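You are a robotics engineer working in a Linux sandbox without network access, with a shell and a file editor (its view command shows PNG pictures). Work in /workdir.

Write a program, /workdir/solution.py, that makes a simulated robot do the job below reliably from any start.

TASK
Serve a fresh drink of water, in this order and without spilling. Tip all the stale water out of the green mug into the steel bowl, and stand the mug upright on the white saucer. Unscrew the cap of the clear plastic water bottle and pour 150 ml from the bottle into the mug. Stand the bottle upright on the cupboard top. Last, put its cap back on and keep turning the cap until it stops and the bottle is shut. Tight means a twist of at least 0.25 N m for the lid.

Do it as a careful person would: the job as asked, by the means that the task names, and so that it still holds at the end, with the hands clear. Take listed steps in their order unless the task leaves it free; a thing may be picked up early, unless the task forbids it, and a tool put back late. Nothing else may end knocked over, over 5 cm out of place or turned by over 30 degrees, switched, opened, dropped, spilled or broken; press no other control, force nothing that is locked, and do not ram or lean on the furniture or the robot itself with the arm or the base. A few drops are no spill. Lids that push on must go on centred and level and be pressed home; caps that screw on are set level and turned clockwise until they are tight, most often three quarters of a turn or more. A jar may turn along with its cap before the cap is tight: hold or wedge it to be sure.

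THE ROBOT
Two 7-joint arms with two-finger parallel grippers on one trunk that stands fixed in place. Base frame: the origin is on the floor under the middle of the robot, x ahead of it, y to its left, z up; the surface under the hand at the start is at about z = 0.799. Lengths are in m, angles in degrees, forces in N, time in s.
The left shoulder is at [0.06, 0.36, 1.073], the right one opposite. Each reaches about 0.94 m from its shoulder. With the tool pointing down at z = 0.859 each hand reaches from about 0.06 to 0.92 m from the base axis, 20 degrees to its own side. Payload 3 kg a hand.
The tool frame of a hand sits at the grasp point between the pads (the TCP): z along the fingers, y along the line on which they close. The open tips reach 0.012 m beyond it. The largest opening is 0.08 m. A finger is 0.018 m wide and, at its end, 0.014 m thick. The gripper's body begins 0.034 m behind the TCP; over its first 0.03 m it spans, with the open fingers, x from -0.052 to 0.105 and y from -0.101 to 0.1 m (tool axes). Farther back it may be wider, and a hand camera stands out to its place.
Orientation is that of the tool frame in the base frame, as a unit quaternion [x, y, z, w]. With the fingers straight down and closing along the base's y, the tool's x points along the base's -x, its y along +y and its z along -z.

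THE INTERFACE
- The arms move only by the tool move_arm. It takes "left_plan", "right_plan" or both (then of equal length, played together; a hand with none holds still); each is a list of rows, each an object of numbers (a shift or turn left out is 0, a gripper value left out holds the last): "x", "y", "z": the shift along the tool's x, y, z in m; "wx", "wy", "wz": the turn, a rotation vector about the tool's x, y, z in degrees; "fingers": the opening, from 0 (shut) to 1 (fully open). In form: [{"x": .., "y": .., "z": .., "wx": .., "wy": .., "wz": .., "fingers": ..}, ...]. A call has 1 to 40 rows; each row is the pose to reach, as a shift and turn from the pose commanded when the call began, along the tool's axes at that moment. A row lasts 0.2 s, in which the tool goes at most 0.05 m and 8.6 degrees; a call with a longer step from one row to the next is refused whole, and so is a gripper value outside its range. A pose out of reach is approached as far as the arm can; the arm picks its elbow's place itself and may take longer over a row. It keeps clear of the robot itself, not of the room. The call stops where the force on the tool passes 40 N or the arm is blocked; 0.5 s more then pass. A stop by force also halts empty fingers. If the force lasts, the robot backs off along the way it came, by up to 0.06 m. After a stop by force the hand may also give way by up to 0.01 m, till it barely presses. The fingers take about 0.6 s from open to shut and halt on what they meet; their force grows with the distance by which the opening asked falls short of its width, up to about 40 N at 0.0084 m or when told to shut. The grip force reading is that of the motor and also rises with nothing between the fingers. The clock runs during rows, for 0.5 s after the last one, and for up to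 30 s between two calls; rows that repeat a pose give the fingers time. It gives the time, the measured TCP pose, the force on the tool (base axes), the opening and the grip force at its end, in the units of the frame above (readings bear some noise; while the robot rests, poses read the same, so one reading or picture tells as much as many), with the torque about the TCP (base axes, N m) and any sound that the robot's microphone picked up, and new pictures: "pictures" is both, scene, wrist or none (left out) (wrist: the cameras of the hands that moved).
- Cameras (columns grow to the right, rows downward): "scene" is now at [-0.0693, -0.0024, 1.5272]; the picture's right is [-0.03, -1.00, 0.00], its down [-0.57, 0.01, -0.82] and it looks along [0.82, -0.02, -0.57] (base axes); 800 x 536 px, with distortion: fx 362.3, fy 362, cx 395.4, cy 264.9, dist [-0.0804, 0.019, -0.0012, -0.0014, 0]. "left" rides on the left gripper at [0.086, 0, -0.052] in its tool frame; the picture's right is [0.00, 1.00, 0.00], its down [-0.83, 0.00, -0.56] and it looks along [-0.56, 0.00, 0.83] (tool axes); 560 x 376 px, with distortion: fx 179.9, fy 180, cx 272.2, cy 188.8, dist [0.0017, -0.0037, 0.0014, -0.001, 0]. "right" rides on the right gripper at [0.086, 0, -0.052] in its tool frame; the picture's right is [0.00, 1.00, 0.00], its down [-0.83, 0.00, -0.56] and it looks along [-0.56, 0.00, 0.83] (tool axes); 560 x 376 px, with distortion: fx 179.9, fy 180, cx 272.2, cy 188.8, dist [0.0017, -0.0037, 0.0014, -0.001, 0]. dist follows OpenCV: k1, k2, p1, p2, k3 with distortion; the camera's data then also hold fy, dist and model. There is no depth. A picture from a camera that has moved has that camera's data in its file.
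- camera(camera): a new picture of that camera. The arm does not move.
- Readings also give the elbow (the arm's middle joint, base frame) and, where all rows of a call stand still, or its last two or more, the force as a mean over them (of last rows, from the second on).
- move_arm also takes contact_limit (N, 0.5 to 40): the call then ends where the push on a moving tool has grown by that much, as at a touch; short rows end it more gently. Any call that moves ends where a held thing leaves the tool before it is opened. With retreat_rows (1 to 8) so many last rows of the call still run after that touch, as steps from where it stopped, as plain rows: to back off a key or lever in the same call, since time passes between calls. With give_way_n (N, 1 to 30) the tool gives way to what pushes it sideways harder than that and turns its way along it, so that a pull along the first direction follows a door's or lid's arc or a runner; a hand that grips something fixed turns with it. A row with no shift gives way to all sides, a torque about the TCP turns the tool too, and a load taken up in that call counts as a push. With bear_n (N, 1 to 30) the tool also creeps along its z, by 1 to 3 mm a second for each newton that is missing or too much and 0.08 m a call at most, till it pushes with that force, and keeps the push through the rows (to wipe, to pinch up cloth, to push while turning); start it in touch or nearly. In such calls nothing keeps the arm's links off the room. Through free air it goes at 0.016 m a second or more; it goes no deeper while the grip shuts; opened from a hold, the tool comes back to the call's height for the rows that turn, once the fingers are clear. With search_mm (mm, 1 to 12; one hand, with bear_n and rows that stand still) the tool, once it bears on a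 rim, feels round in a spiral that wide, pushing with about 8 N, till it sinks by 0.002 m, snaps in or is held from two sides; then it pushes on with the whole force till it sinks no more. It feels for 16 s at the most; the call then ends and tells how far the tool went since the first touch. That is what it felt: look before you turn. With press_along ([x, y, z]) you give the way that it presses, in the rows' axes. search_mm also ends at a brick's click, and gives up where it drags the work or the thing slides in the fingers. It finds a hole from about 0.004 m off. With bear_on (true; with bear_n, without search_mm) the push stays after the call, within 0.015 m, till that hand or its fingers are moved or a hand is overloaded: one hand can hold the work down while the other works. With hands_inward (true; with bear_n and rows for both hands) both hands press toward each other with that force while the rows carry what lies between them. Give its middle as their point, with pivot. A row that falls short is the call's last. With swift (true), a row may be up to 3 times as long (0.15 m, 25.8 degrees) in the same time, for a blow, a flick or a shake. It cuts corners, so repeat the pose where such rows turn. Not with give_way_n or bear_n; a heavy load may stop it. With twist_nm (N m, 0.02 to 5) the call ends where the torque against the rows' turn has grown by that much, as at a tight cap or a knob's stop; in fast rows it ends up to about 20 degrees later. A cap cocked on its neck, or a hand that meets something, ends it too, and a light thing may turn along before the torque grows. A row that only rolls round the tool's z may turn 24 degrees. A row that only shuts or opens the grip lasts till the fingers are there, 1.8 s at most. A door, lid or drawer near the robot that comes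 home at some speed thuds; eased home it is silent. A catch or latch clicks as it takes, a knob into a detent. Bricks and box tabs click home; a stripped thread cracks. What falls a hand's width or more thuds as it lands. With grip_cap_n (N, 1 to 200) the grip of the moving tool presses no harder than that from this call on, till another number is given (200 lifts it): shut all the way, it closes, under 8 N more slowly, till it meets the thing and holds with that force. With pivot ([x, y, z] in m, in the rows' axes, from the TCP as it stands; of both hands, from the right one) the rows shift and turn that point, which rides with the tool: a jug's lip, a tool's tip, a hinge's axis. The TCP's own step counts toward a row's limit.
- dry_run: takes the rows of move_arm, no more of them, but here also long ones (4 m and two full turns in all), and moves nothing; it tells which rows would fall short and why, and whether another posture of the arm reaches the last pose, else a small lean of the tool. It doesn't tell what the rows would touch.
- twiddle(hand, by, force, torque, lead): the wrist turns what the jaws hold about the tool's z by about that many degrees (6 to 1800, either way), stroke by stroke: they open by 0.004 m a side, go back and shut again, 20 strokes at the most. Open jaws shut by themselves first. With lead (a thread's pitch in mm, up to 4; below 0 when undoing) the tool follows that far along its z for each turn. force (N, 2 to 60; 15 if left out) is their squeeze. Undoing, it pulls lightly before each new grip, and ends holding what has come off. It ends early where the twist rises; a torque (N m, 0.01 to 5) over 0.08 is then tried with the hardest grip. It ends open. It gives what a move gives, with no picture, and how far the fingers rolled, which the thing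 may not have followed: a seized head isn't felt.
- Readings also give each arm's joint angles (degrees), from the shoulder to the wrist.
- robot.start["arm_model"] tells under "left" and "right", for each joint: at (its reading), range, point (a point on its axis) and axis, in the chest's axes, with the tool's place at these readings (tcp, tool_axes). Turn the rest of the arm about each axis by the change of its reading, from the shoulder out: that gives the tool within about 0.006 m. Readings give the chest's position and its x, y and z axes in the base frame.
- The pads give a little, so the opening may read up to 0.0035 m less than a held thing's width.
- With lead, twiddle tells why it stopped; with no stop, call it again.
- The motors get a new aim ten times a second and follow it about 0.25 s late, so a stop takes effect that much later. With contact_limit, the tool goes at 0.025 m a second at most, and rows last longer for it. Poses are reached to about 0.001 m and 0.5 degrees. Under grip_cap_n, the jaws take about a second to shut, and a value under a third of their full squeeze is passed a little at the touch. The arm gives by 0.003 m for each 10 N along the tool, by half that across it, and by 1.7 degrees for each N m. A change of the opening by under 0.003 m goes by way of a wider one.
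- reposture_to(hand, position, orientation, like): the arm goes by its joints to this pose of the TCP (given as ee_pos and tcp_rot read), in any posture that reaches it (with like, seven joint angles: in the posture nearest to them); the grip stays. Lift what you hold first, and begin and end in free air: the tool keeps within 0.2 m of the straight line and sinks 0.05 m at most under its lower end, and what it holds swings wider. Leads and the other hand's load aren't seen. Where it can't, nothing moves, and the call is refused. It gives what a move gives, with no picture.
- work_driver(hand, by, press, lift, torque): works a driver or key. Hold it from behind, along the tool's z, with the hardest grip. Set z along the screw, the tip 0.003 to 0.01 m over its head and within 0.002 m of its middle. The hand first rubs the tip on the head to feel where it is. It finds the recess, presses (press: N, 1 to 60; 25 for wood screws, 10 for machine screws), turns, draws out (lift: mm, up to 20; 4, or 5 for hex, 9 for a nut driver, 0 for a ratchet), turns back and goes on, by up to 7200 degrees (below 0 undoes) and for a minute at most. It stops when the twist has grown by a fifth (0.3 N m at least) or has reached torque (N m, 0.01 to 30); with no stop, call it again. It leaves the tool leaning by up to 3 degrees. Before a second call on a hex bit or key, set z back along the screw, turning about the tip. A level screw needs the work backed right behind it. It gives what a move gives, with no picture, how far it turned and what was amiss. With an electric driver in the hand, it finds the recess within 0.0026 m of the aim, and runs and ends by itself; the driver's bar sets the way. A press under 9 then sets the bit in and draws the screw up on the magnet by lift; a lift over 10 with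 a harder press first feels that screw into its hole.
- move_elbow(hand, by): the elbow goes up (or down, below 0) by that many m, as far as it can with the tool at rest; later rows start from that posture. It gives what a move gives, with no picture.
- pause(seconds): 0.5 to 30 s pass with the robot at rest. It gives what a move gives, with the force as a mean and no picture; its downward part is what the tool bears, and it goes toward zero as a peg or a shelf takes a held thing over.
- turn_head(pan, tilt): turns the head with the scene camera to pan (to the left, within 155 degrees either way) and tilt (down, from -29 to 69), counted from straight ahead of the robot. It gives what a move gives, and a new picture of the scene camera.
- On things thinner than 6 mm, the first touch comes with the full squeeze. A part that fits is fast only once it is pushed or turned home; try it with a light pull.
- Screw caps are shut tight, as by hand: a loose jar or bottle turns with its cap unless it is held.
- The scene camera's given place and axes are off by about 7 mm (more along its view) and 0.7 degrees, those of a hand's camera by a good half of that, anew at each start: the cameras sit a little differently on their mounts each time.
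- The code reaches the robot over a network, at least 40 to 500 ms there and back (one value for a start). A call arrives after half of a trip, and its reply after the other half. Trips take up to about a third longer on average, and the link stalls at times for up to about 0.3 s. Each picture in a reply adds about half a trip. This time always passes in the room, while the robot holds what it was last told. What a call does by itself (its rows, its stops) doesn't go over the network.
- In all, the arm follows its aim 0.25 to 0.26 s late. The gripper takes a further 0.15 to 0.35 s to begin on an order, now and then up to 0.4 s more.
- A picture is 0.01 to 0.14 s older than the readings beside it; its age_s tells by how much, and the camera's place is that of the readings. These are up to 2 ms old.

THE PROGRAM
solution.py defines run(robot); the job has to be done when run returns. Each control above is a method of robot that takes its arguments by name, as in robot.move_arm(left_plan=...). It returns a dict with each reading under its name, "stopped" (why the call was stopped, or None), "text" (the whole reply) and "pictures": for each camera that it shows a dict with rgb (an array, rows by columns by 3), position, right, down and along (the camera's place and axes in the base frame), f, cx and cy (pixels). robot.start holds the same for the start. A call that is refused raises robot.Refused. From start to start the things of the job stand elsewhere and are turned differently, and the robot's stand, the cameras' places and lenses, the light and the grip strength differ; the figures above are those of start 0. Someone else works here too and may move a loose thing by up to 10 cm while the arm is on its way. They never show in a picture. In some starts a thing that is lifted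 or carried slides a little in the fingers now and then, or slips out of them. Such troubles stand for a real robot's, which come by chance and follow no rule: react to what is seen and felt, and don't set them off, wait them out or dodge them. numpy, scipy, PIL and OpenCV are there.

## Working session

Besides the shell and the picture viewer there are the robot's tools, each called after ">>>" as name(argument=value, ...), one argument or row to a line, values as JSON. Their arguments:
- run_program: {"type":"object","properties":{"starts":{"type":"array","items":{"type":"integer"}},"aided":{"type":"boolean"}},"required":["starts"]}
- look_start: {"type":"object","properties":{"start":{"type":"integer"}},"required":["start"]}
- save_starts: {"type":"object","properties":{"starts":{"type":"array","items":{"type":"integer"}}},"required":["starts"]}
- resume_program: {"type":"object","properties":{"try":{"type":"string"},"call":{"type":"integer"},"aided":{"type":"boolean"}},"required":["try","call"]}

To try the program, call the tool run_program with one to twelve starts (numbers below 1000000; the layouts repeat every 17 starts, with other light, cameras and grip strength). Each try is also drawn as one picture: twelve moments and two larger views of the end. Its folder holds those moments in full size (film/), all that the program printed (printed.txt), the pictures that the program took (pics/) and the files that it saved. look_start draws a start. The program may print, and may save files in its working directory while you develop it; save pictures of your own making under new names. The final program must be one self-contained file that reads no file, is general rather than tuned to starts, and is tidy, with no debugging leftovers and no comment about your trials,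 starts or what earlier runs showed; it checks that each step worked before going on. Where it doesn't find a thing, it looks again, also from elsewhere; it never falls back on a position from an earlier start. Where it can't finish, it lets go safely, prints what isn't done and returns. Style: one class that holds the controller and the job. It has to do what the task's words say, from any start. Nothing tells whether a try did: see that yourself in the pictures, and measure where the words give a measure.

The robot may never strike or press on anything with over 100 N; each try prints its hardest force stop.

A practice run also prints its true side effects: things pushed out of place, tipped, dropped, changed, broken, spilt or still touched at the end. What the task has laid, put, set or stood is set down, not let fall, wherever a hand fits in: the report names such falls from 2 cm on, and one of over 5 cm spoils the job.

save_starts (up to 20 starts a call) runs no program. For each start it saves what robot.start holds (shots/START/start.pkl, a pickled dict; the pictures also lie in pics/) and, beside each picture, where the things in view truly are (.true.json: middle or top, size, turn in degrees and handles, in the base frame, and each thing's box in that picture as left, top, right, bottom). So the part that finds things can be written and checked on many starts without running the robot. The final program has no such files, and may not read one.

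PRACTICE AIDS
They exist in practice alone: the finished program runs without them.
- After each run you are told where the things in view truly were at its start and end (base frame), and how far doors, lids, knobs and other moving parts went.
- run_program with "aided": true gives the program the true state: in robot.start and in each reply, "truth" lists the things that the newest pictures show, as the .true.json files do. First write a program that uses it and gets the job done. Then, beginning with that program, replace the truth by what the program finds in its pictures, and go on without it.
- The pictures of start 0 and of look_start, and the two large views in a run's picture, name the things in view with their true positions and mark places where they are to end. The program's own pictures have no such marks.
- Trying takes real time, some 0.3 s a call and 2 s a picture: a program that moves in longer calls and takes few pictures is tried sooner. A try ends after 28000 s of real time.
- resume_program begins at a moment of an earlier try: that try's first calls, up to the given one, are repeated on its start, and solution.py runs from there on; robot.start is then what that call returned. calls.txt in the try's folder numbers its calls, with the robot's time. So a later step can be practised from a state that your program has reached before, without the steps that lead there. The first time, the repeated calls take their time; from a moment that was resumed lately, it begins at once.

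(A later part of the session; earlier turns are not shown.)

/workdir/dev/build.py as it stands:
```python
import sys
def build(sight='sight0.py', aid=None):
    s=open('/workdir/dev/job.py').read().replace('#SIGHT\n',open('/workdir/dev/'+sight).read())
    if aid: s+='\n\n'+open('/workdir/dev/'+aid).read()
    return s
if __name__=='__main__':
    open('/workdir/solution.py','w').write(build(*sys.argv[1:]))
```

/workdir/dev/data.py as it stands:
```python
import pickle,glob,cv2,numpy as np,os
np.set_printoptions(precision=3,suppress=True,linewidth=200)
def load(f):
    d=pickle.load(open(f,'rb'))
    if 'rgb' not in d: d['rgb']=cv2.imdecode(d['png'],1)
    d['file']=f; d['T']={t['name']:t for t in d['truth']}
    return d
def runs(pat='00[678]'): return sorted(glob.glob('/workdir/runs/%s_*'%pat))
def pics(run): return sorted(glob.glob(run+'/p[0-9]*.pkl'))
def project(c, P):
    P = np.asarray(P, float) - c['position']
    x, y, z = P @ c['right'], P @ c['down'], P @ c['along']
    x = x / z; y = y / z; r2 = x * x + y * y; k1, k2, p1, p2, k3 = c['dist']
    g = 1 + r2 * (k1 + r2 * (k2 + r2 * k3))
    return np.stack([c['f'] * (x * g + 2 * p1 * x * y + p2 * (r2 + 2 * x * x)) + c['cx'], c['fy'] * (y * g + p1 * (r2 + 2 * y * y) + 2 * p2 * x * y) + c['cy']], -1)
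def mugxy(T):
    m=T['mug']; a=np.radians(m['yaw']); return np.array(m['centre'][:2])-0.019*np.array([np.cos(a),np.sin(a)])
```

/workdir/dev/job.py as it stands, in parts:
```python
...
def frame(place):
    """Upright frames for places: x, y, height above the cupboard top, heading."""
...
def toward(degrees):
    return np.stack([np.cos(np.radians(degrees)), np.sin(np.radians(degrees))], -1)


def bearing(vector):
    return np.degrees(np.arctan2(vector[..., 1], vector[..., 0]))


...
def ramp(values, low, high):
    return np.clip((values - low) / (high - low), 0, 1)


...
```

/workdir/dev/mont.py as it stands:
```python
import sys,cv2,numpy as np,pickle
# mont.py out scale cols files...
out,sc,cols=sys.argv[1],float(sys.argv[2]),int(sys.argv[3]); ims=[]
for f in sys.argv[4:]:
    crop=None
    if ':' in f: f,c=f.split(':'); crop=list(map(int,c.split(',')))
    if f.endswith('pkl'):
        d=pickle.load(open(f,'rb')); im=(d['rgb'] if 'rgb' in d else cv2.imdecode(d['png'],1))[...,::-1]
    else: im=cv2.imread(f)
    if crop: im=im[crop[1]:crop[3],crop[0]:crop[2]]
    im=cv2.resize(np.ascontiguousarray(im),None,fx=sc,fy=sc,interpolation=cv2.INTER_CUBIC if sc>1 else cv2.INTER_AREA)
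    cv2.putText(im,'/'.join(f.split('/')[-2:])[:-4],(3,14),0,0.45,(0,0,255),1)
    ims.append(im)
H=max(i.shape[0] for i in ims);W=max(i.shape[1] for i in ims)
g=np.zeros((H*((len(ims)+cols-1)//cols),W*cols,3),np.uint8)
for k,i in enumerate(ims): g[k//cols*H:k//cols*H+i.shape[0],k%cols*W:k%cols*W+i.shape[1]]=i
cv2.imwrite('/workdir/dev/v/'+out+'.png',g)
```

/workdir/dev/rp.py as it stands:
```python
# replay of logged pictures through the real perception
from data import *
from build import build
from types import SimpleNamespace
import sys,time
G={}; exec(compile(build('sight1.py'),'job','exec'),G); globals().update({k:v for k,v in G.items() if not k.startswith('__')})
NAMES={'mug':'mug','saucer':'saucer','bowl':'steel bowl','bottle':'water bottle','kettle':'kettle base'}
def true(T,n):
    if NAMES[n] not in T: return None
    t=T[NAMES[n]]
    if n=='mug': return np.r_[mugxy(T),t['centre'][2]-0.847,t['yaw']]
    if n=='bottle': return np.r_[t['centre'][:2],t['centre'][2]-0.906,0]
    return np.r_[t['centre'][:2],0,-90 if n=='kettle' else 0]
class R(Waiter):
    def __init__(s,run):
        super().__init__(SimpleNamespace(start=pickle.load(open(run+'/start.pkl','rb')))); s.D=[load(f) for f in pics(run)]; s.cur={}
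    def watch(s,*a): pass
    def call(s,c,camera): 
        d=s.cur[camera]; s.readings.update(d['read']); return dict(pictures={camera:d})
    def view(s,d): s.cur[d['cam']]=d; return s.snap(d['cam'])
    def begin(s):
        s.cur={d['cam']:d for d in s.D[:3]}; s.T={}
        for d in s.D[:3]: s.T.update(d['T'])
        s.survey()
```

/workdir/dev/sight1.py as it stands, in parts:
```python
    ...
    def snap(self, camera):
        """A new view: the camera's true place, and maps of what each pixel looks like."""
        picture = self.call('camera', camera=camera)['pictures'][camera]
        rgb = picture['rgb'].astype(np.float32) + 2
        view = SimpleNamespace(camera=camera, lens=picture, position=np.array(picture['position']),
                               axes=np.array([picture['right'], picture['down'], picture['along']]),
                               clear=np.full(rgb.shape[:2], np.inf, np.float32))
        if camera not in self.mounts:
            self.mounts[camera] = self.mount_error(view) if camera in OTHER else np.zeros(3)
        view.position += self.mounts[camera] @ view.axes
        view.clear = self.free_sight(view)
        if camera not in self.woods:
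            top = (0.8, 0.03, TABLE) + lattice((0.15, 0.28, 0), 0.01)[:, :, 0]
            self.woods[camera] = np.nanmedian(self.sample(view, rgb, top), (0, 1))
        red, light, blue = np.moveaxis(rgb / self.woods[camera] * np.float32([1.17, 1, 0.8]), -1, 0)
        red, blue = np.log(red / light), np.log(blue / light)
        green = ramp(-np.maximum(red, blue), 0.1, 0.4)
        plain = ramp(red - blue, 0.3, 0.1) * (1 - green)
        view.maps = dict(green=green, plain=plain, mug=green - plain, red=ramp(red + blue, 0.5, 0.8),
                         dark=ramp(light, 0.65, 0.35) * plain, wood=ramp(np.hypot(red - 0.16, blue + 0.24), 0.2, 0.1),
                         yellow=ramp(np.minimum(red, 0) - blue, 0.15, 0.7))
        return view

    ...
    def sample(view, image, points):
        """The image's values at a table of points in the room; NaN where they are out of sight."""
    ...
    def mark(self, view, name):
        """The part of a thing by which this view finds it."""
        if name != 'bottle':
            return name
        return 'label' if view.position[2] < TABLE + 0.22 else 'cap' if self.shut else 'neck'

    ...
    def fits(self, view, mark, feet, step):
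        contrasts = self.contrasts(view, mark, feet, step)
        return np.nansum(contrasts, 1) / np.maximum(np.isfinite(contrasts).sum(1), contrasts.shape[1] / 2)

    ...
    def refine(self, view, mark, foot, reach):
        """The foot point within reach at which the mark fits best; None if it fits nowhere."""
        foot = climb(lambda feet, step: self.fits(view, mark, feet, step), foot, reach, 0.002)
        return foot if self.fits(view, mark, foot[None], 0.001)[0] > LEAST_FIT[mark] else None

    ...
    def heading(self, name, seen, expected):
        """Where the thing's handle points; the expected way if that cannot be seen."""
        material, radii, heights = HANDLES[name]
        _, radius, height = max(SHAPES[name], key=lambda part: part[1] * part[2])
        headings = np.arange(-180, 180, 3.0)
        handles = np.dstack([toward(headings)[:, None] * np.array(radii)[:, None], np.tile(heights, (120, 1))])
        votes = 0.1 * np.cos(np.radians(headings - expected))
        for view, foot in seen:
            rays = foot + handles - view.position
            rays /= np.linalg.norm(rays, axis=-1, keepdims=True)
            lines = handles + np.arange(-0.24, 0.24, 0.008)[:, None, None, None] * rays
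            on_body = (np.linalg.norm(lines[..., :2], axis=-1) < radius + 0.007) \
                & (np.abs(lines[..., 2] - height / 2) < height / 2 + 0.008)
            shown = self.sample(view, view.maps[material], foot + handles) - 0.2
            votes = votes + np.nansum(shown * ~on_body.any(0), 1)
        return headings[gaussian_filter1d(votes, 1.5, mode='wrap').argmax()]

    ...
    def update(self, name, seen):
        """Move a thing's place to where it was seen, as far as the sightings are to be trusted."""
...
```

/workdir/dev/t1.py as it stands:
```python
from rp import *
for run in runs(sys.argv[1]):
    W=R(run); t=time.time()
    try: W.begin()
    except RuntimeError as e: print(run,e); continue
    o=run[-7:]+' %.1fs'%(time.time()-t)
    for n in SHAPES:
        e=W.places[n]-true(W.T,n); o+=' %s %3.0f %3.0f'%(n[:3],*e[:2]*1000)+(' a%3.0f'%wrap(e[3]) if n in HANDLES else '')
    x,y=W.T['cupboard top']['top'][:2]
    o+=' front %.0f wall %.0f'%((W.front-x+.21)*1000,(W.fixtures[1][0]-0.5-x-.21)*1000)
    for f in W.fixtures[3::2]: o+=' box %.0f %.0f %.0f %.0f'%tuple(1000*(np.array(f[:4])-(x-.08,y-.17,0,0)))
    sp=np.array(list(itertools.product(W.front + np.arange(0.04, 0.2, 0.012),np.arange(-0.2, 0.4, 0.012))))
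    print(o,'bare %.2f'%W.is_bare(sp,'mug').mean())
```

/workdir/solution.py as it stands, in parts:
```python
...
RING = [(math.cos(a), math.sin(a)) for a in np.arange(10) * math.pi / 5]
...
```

View /workdir/dev/v/a.png

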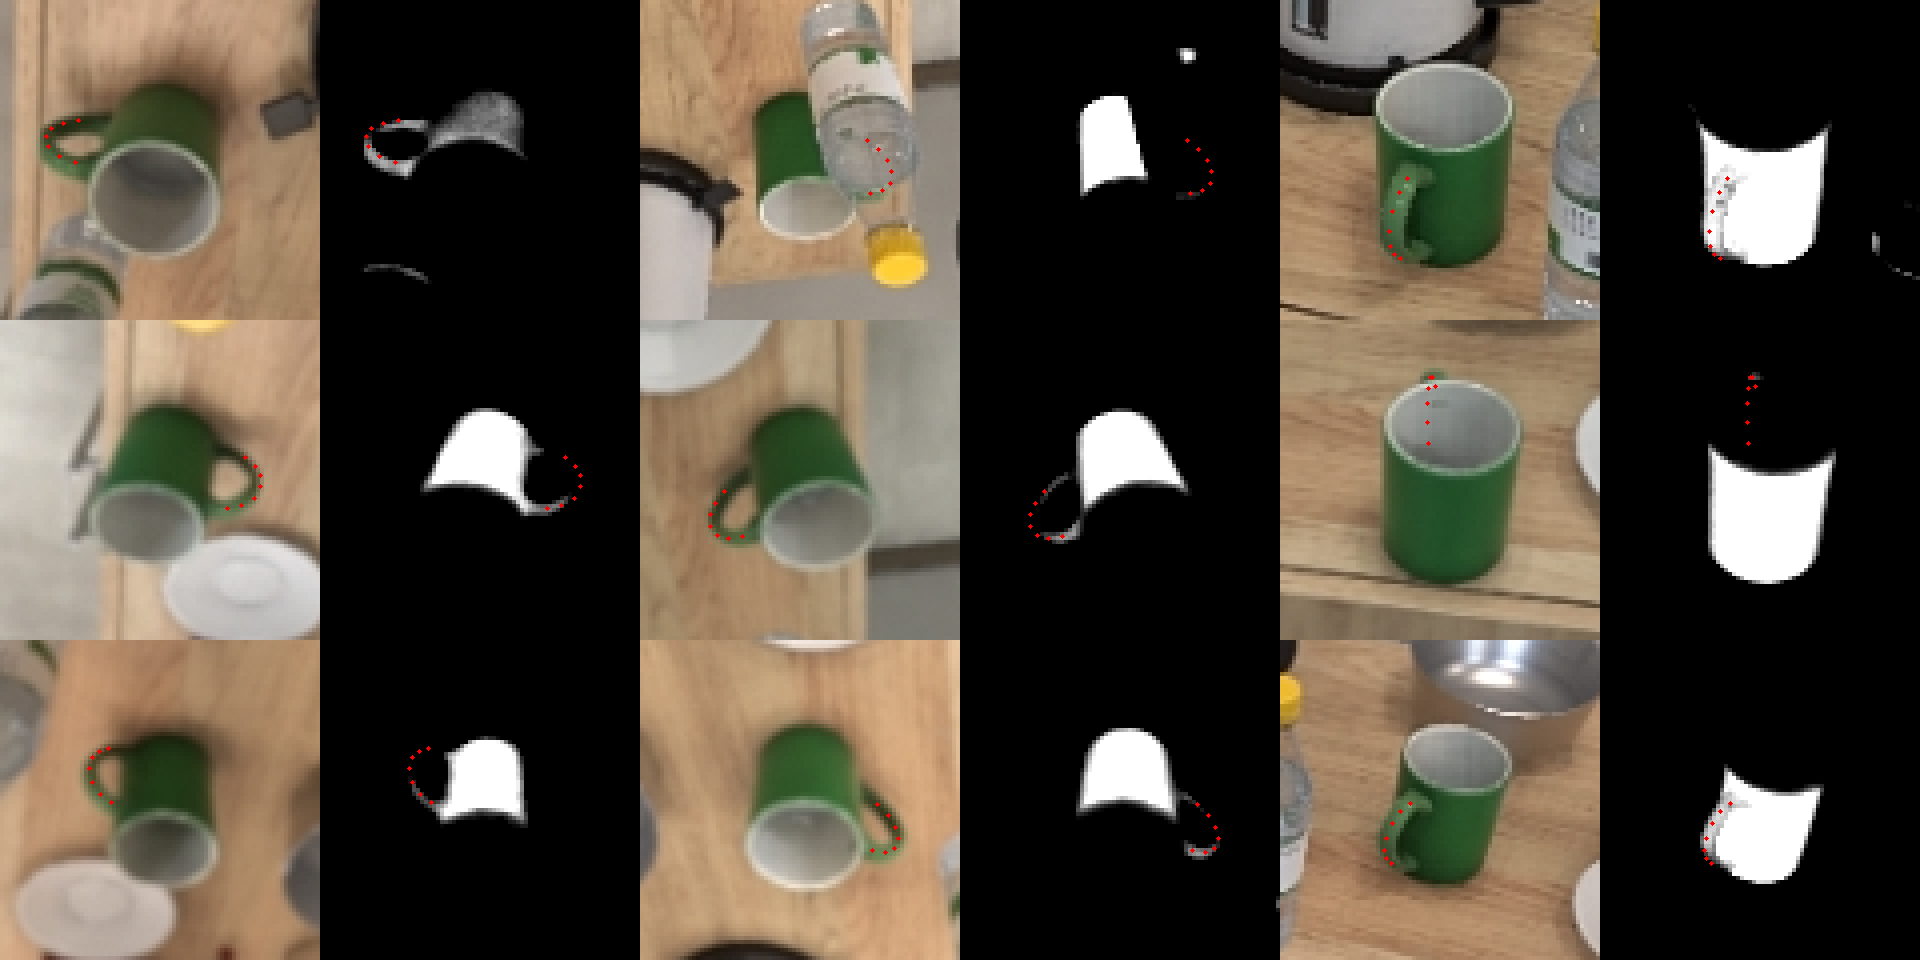

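```bash
cd /workdir/dev; export OMP_NUM_THREADS=1; cat > t5.py <<'EOF'
from rp import *
S={}
for run in runs():
    W=R(run); T={}
    for d in W.D[:3]: T.update(d['T'])
    for d in W.D[:3]:
        v=W.view(d); rgb=d['rgb'].astype(np.float32)+2
        r,l,b=np.moveaxis(rgb/W.woods[d['cam']]*np.float32([1.17,1,.8]),-1,0); im=np.dstack([np.log(r/l),np.log(b/l),l]).astype(np.float32)
        def add(k,P):
            x=W.sample(v,im,np.array(P)[None])[0]; x=x[np.isfinite(x[:,0])]
            if len(x): S.setdefault(k,[]).append(np.median(x,0))
        f={n:W.refine(v,W.mark(v,n),frame(true(T,n))[:3,3],(.02,.02,0)) for n in LOOSE}
        if f['mug'] is not None:
            u=(v.position-f['mug'])*(1,1,0); u/=np.linalg.norm(u)
            add('mug',[f['mug']+.039*u+(0,0,h) for h in (.03,.05,.07)]); add('inner',[f['mug']+(0,0,.095)-k*u for k in (0,.01,.02)])
            _,ra,he=HANDLES['mug']; add('handle',f['mug']+np.c_[np.array(ra)[:,None]*toward(true(T,'mug')[3]),he])
            add('shadow',[f['mug']+.046*u])
        if f['saucer'] is not None: add('saucer',[f['saucer']+(.06*c,.06*s,.015) for c,s in RING])
        if f['bowl'] is not None: add('bowl',[f['bowl']+(.06*c,.06*s,.068) for c,s in RING])
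        if f['bottle'] is not None: add('cap',[f['bottle']+(0,0,.214)])
        x,y=T['cupboard top']['top'][:2]; add('wall',[(x+.23,0,1.0)]); add('box',[(x-.08+.04*a,y-.17+.04*b,.897) for a in (-1,1) for b in (-1,1)])
        add('woodraw',[(0,0,0)]); S.setdefault('raw',[]).append(np.r_[np.log(W.woods[d['cam']][[0,2]]/W.woods[d['cam']][1]),W.woods[d['cam']][1]])
for k,x in S.items():
    x=np.array(x); p=np.percentile(x,[0,10,50,90,100],axis=0); print('%-7s %2d'%(k,len(x)),'red',p[:,0].round(2),'blue',p[:,1].round(2),'light',p[:,2].round(2))
EOF
python3 t5.py; cat > t6.py <<'EOF'
from data import *
import sys
R=sum([pickle.load(open('/tmp/t3_%s.pkl'%k,'rb')) for k in 'ab'],[])
a=[x for x in R if x['m']==sys.argv[1] and x['ins'] and eval(sys.argv[2])]
a.sort(key=lambda x:x['fit']-x['ffit'])
for x in a[:12]: print(x['f'],'fit %.2f false %.2f'%(x['fit'],x['ffit']),x['err'],x['ferr'],x['where'][-2:],file=sys.stderr)
print(' '.join('../runs/'+x['f'] for x in a[:12]))
EOF
python3 mont.py a 0.8 4 $(python3 t6.py mug "x['dist']<0.85")
```

```text
saucer  57 red [-0.02 -0.01  0.    0.04  0.07] blue [-0.09 -0.04 -0.01  0.01  0.01] light [1.29 1.31 1.38 1.47 1.63]
bowl    57 red [-0.04 -0.03 -0.01  0.02  0.04] blue [-0.08 -0.01  0.01  0.03  0.04] light [0.69 0.75 0.8  0.87 0.91]
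cap     57 red [0.12 0.17 0.2  0.22 0.24] blue [-1.35 -1.31 -1.14 -0.75 -0.49] light [1.01 1.16 1.39 1.48 1.59]
box     57 red [0.63 0.78 0.86 1.14 1.18] blue [-0.34 -0.24 -0.07 -0.03 -0.02] light [0.37 0.39 0.55 0.6  0.67]
woodraw 39 red [-0.07 -0.04 -0.    0.02  0.13] blue [-0.07 -0.03  0.01  0.06  0.07] light [0.15 0.18 0.25 0.45 0.49]
raw     57 red [0.03 0.11 0.17 0.21 0.23] blue [-0.29 -0.28 -0.24 -0.18 -0.14] light [ 95.22 122.8  137.51 153.86 166.54]
mug     54 red [-0.9  -0.8  -0.64 -0.4  -0.22] blue [-0.93 -0.85 -0.72 -0.63 -0.41] light [0.31 0.44 0.57 0.64 0.91]
inner   54 red [-0.08 -0.06 -0.02  0.04  0.06] blue [-0.17 -0.13 -0.06  0.01  0.02] light [0.6  0.68 0.98 1.1  1.14]
handle  54 red [-0.38 -0.34 -0.2  -0.    0.11] blue [-0.58 -0.49 -0.42 -0.11 -0.03] light [0.43 0.56 0.74 0.91 1.22]
shadow  54 red [0.01 0.14 0.2  0.26 0.3 ] blue [-0.37 -0.29 -0.26 -0.22 -0.01] light [0.52 0.7  0.84 1.03 1.07]
wall    38 red [-0.02 -0.01 -0.    0.01  0.02] blue [-0.03 -0.02  0.    0.02  0.02] light [1.1  1.16 1.19 1.23 1.27]008_start24/p026_left.pkl fit 0.07 false 0.40 [0.004 0.005 0.   ] [ 0.058 -0.006  0.   ] ['<module>', 'look']
008_start26/p072_left.pkl fit 0.00 false 0.19 [0.007 0.007 0.   ] [-0.13   0.067  0.   ] ['<module>', 'serve_water']
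007_start20/p043_left.pkl fit 0.58 false 0.75 [ 0.007 -0.019  0.   ] [ 0.011 -0.035  0.   ] ['aim', 'look']
007_start20/p046_left.pkl fit 0.70 false 0.82 [ 0.005 -0.019  0.   ] [ 0.007 -0.028  0.   ] ['aim', 'look']
008_start29/p060_right.pkl fit 0.15 false 0.27 [0.007 0.003 0.   ] [0.052 0.003 0.   ] ['aim', 'look']
008_start29/p118_left.pkl fit 0.08 false 0.20 [ 0.002 -0.002  0.   ] [-0.153  0.084  0.   ] ['<module>', 'serve_water']
008_start32/p087_left.pkl fit 0.11 false 0.21 [-0.016 -0.003  0.   ] [-0.105 -0.057  0.   ] ['aim', 'look']
006_start17/p082_right.pkl fit 0.19 false 0.30 [0.015 0.008 0.   ] [-0.001 -0.044  0.   ] ['carry_to', 'look']
007_start23/p055_left.pkl fit 0.12 false 0.21 [-0.     0.002  0.   ] [-0.114  0.019  0.   ] ['<module>', 'serve_water']
006_start17/p078_right.pkl fit 0.21 false 0.30 [0.017 0.007 0.   ] [-0.001 -0.045  0.   ] ['fill_mug', 'look']
006_start17/p084_right.pkl fit 0.21 false 0.29 [0.001 0.006 0.   ] [-0.001 -0.044  0.   ] ['fill_mug', 'look_at_neck']
008_start31/p007_left.pkl fit 0.26 false 0.33 [-0.003  0.001  0.   ] [ 0.157 -0.139  0.   ] ['aim', 'look']
```

View /workdir/dev/v/a.png

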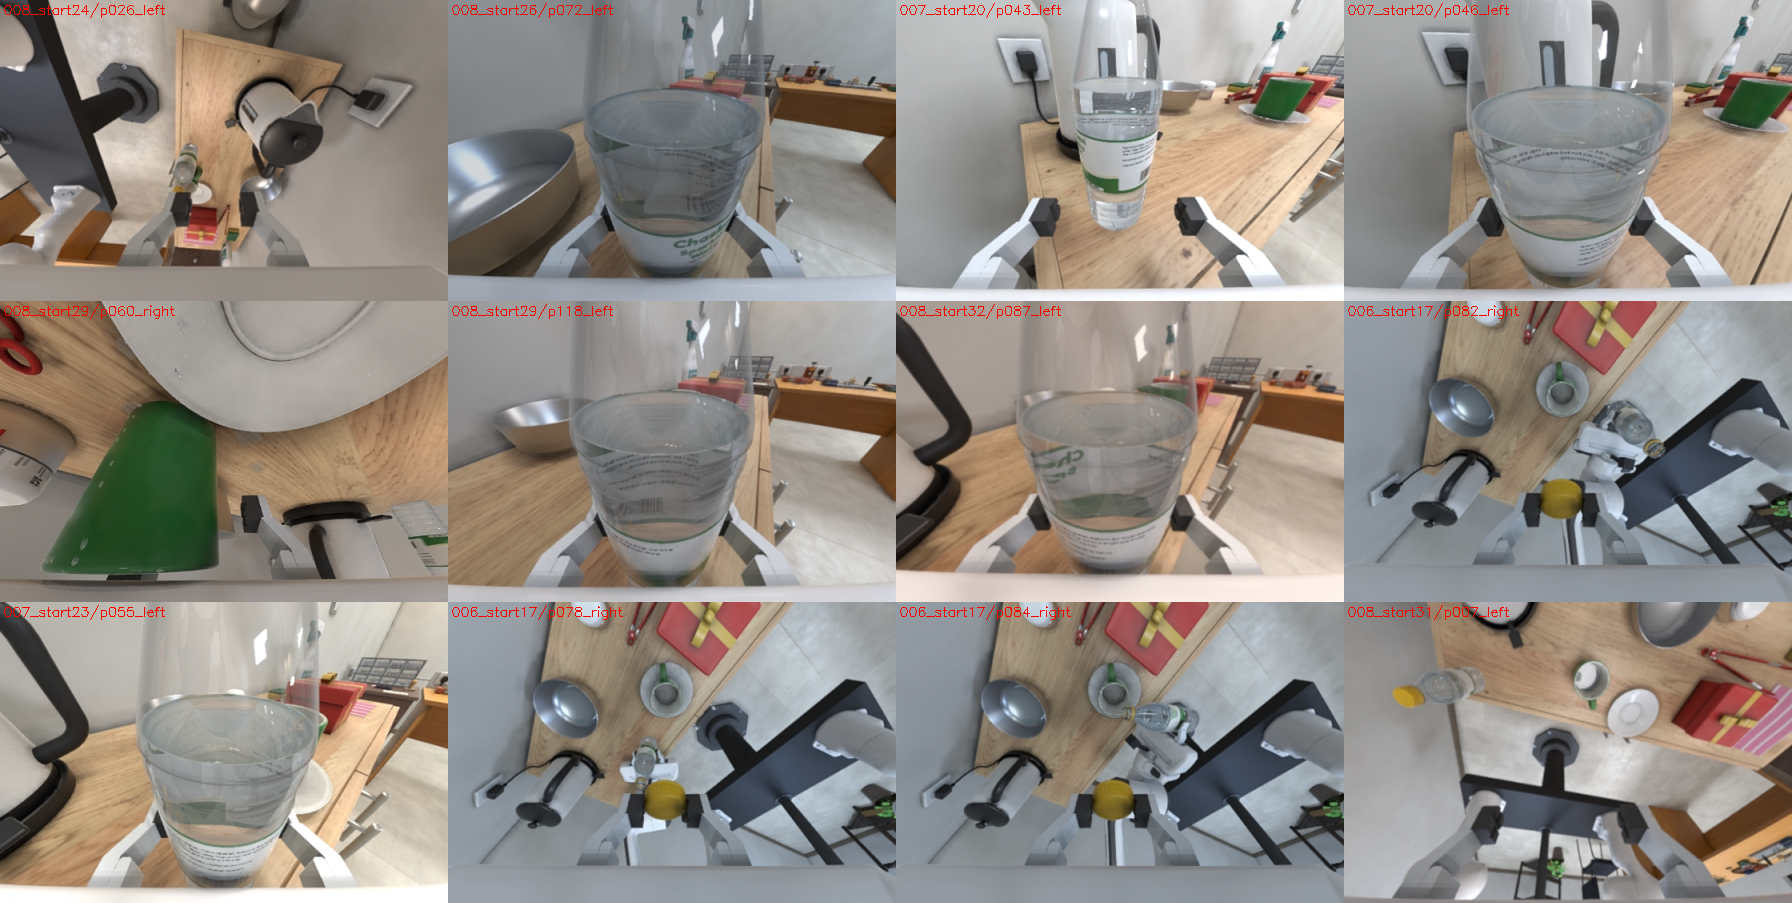

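```bash
cd /workdir/dev; export OMP_NUM_THREADS=1; python3 - <<'EOF'
s=open('sight1.py').read()
s=s.replace("green = ramp(-np.maximum(red, blue), 0.1, 0.4)","green = ramp(-red - 0.6 * blue, 0.1, 0.45) * ramp(red, 0.15, 0.03)")
s=s.replace("radius + 0.007","radius + 0.005").replace("height / 2 + 0.008","height / 2 + 0.006").replace("foot + handles) - 0.2","foot + handles) - 0.1")
open('sight1.py','w').write(s)
EOF
cat > t2.py <<'EOF'
from rp import *
ims=[]
for run in runs('008')[2:11:2]:
    W=R(run); T={}
    for d in W.D:
        T.update(d['T']); v=W.view(d)
        if 'water bottle' not in T or d['cam']!='left' or W.mark(v,'bottle')!='label': continue
        f=frame(true(T,'bottle'))[:3,3]
        if np.linalg.norm(f-v.position)>0.22: continue
        a=bearing(v.position-f)+np.linspace(-45,45,9); c=dict(v.lens,position=v.position)
        uv=np.vstack([project(c,f+np.c_[.0315*toward(a),a*0+h]) for h in (.111,.063)])
        u0=project(c,f+(0,0,.1)).astype(int); r0=min(u0[1]-40,376-120); o=np.array([u0[0]-100,r0])
        p=W.refine(v,'label',f,(.008,.008,0)); print(d['file'][14:],d['where'][-2:],None if p is None else ((p-f)*1000,W.fits(v,'label',p[None],.001)))
        pair=[]
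        for im in (v.lens['rgb'][...,::-1],np.dstack([(v.maps['green']*255).astype(np.uint8)]*3)):
            im=cv2.resize(np.ascontiguousarray(im[o[1]:o[1]+120,o[0]:o[0]+200]),None,fx=2,fy=2,interpolation=cv2.INTER_NEAREST)
            for p in uv: cv2.circle(im,tuple(((p-o+.5)*2).astype(int)),1,(0,0,255),-1)
            pair.append(im)
        ims.append(np.hstack(pair))
ims=ims[:12]
cv2.imwrite('v/a.png',np.vstack([np.hstack(ims[k:k+2]) for k in range(0,len(ims)-1,2)]))
EOF
python3 t2.py & python3 t1.py '00[678]' | cut -c1-110; wait
```

```text
008_start26/p060_left.pkl ['aim', 'look'] (array([-0.25,  0.5 ,  0.  ]), array([0.679]))
008_start26/p063_left.pkl ['aim', 'look'] (array([-1.25,  0.75,  0.  ]), array([0.254]))
008_start26/p072_left.pkl ['<module>', 'serve_water'] None
008_start28/p044_left.pkl ['aim', 'look'] (array([0.  , 0.25, 0.  ]), array([0.656]))
008_start28/p047_left.pkl ['aim', 'look'] None
008_start28/p056_left.pkl ['<module>', 'serve_water'] None
008_start30/p042_left.pkl ['aim', 'look'] (array([-0.25, -1.5 ,  0.  ]), array([0.698]))
008_start30/p045_left.pkl ['aim', 'look'] None
008_start30/p054_left.pkl ['<module>', 'serve_water'] None
008_start32/p084_left.pkl ['aim', 'look'] (array([-0.5 , -0.25,  0.  ]), array([0.488]))
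008_start32/p087_left.pkl ['aim', 'look'] None
008_start32/p096_left.pkl ['<module>', 'serve_water'] None
008_start34/p060_left.pkl ['aim', 'look'] (array([-0.25, -1.5 ,  0.  ]), array([0.782]))
008_start34/p063_left.pkl ['aim', 'look'] (array([-1.25, -1.  ,  0.  ]), array([0.193]))
008_start34/p072_left.pkl ['<module>', 'serve_water'] None
start17 5.5s mug  -2   0 a  0 bot  -1  -1 bow  -3   1 sau  -2   0 ket  -1  -1 a  0 front -3 wall 13 box -217 -
start18 4.4s mug  -1   2 a -2 bot   1   1 bow  -3   1 sau  -2   3 ket   1  -2 a -3 front 1 wall 17 box -1 -8 7
start19 4.1s mug   2  -1 a -2 bot   1   2 bow   4   1 sau   3  -1 ket   2  -1 a -3 front 5 wall 21 box 1 -8 68
start20 4.0s mug   4   1 a -1 bot   1   1 bow   3   1 sau   2   0 ket   1  -0 a  0 front 1 wall 21 box 5 -6 68
start21 3.8s mug  -2   0 a -1 bot   0  -3 bow   0   1 sau   0   0 ket  -2  -0 a  0 front -3 wall 17 box 1 -12 
start22 4.2s mug  -2   2 a  0 bot  -1   1 bow  -1   3 sau   0   2 ket  -1   0 a  3 front -3 wall 21 box 3 -4 6
start23 4.1s mug   2   3 a  1 bot  -1   1 bow   0   1 sau  -0   2 ket   1  -2 a  0 front 1 wall 17 box -1 0 66
start24 3.8s mug  -3   3 a  3 bot  -1   2 bow  -1   4 sau  -2   1 ket  -1   2 a  0 front 1 wall 17 box -213 -2
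start25 4.0s mug  -0   5 a  0 bot   1   1 bow   0   4 sau   2   3 ket   1  -1 a  0 front 1 wall 17 box 3 -6 66
start26 4.2s mug   3   1 a -1 bot  -1  -1 bow   1   0 sau   1  -1 ket  -1  -2 a  3 front 3 wall 19 box 3 -2 68
start27 4.0s mug  -3  -4 a -1 bot  -1  -3 bow  -0  -3 sau  -1  -3 ket  -2  -3 a  0 front -3 wall 17 box 1 -6 6
start28 3.9s mug   1  -1 a  1 bot  -0   2 bow   0  -3 sau  -0  -3 ket   0  -2 a  0 front 1 wall 17 box -1 -2 6
start29 3.9s mug   0   1 a -1 bot   1  -3 bow  -2  -1 sau  -0  -1 ket  -1  -2 a  3 front -1 wall 15 box -3 -10
start30 4.2s mug   2  -1 a  1 bot  -0  -2 bow   2  -1 sau   1  -3 ket   1  -2 a  0 front 1 wall 21 box -1 -14 
start31 4.2s mug   1  -2 a  1 bot   0  -2 bow   1   1 sau   1  -2 ket   1  -1 a  0 front -1 wall 15 box 7 -14 
start32 3.9s mug  -1  -1 a  0 bot   1  -2 bow   0  -2 sau   0  -1 ket   2  -4 a -3 front 1 wall 21 box 1 -20 6
start33 4.3s mug  -3   1 a  1 bot  -1   0 bow  -3   1 sau  -2   1 ket  -0   0 a  6 front -3 wall 13 box 1 -6 6
start34 4.7s mug   2  -0 a  0 bot   1  -1 bow  -0  -1 sau   0  -0 ket   1  -3 a -3 front 1 wall 17 box -1 -2 6
start35 3.9s mug   2  -2 a -2 bot   1   0 bow   2  -3 sau   3  -2 ket   1  -1 a  3 front 1 wall 21 box 1 -10 6
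```

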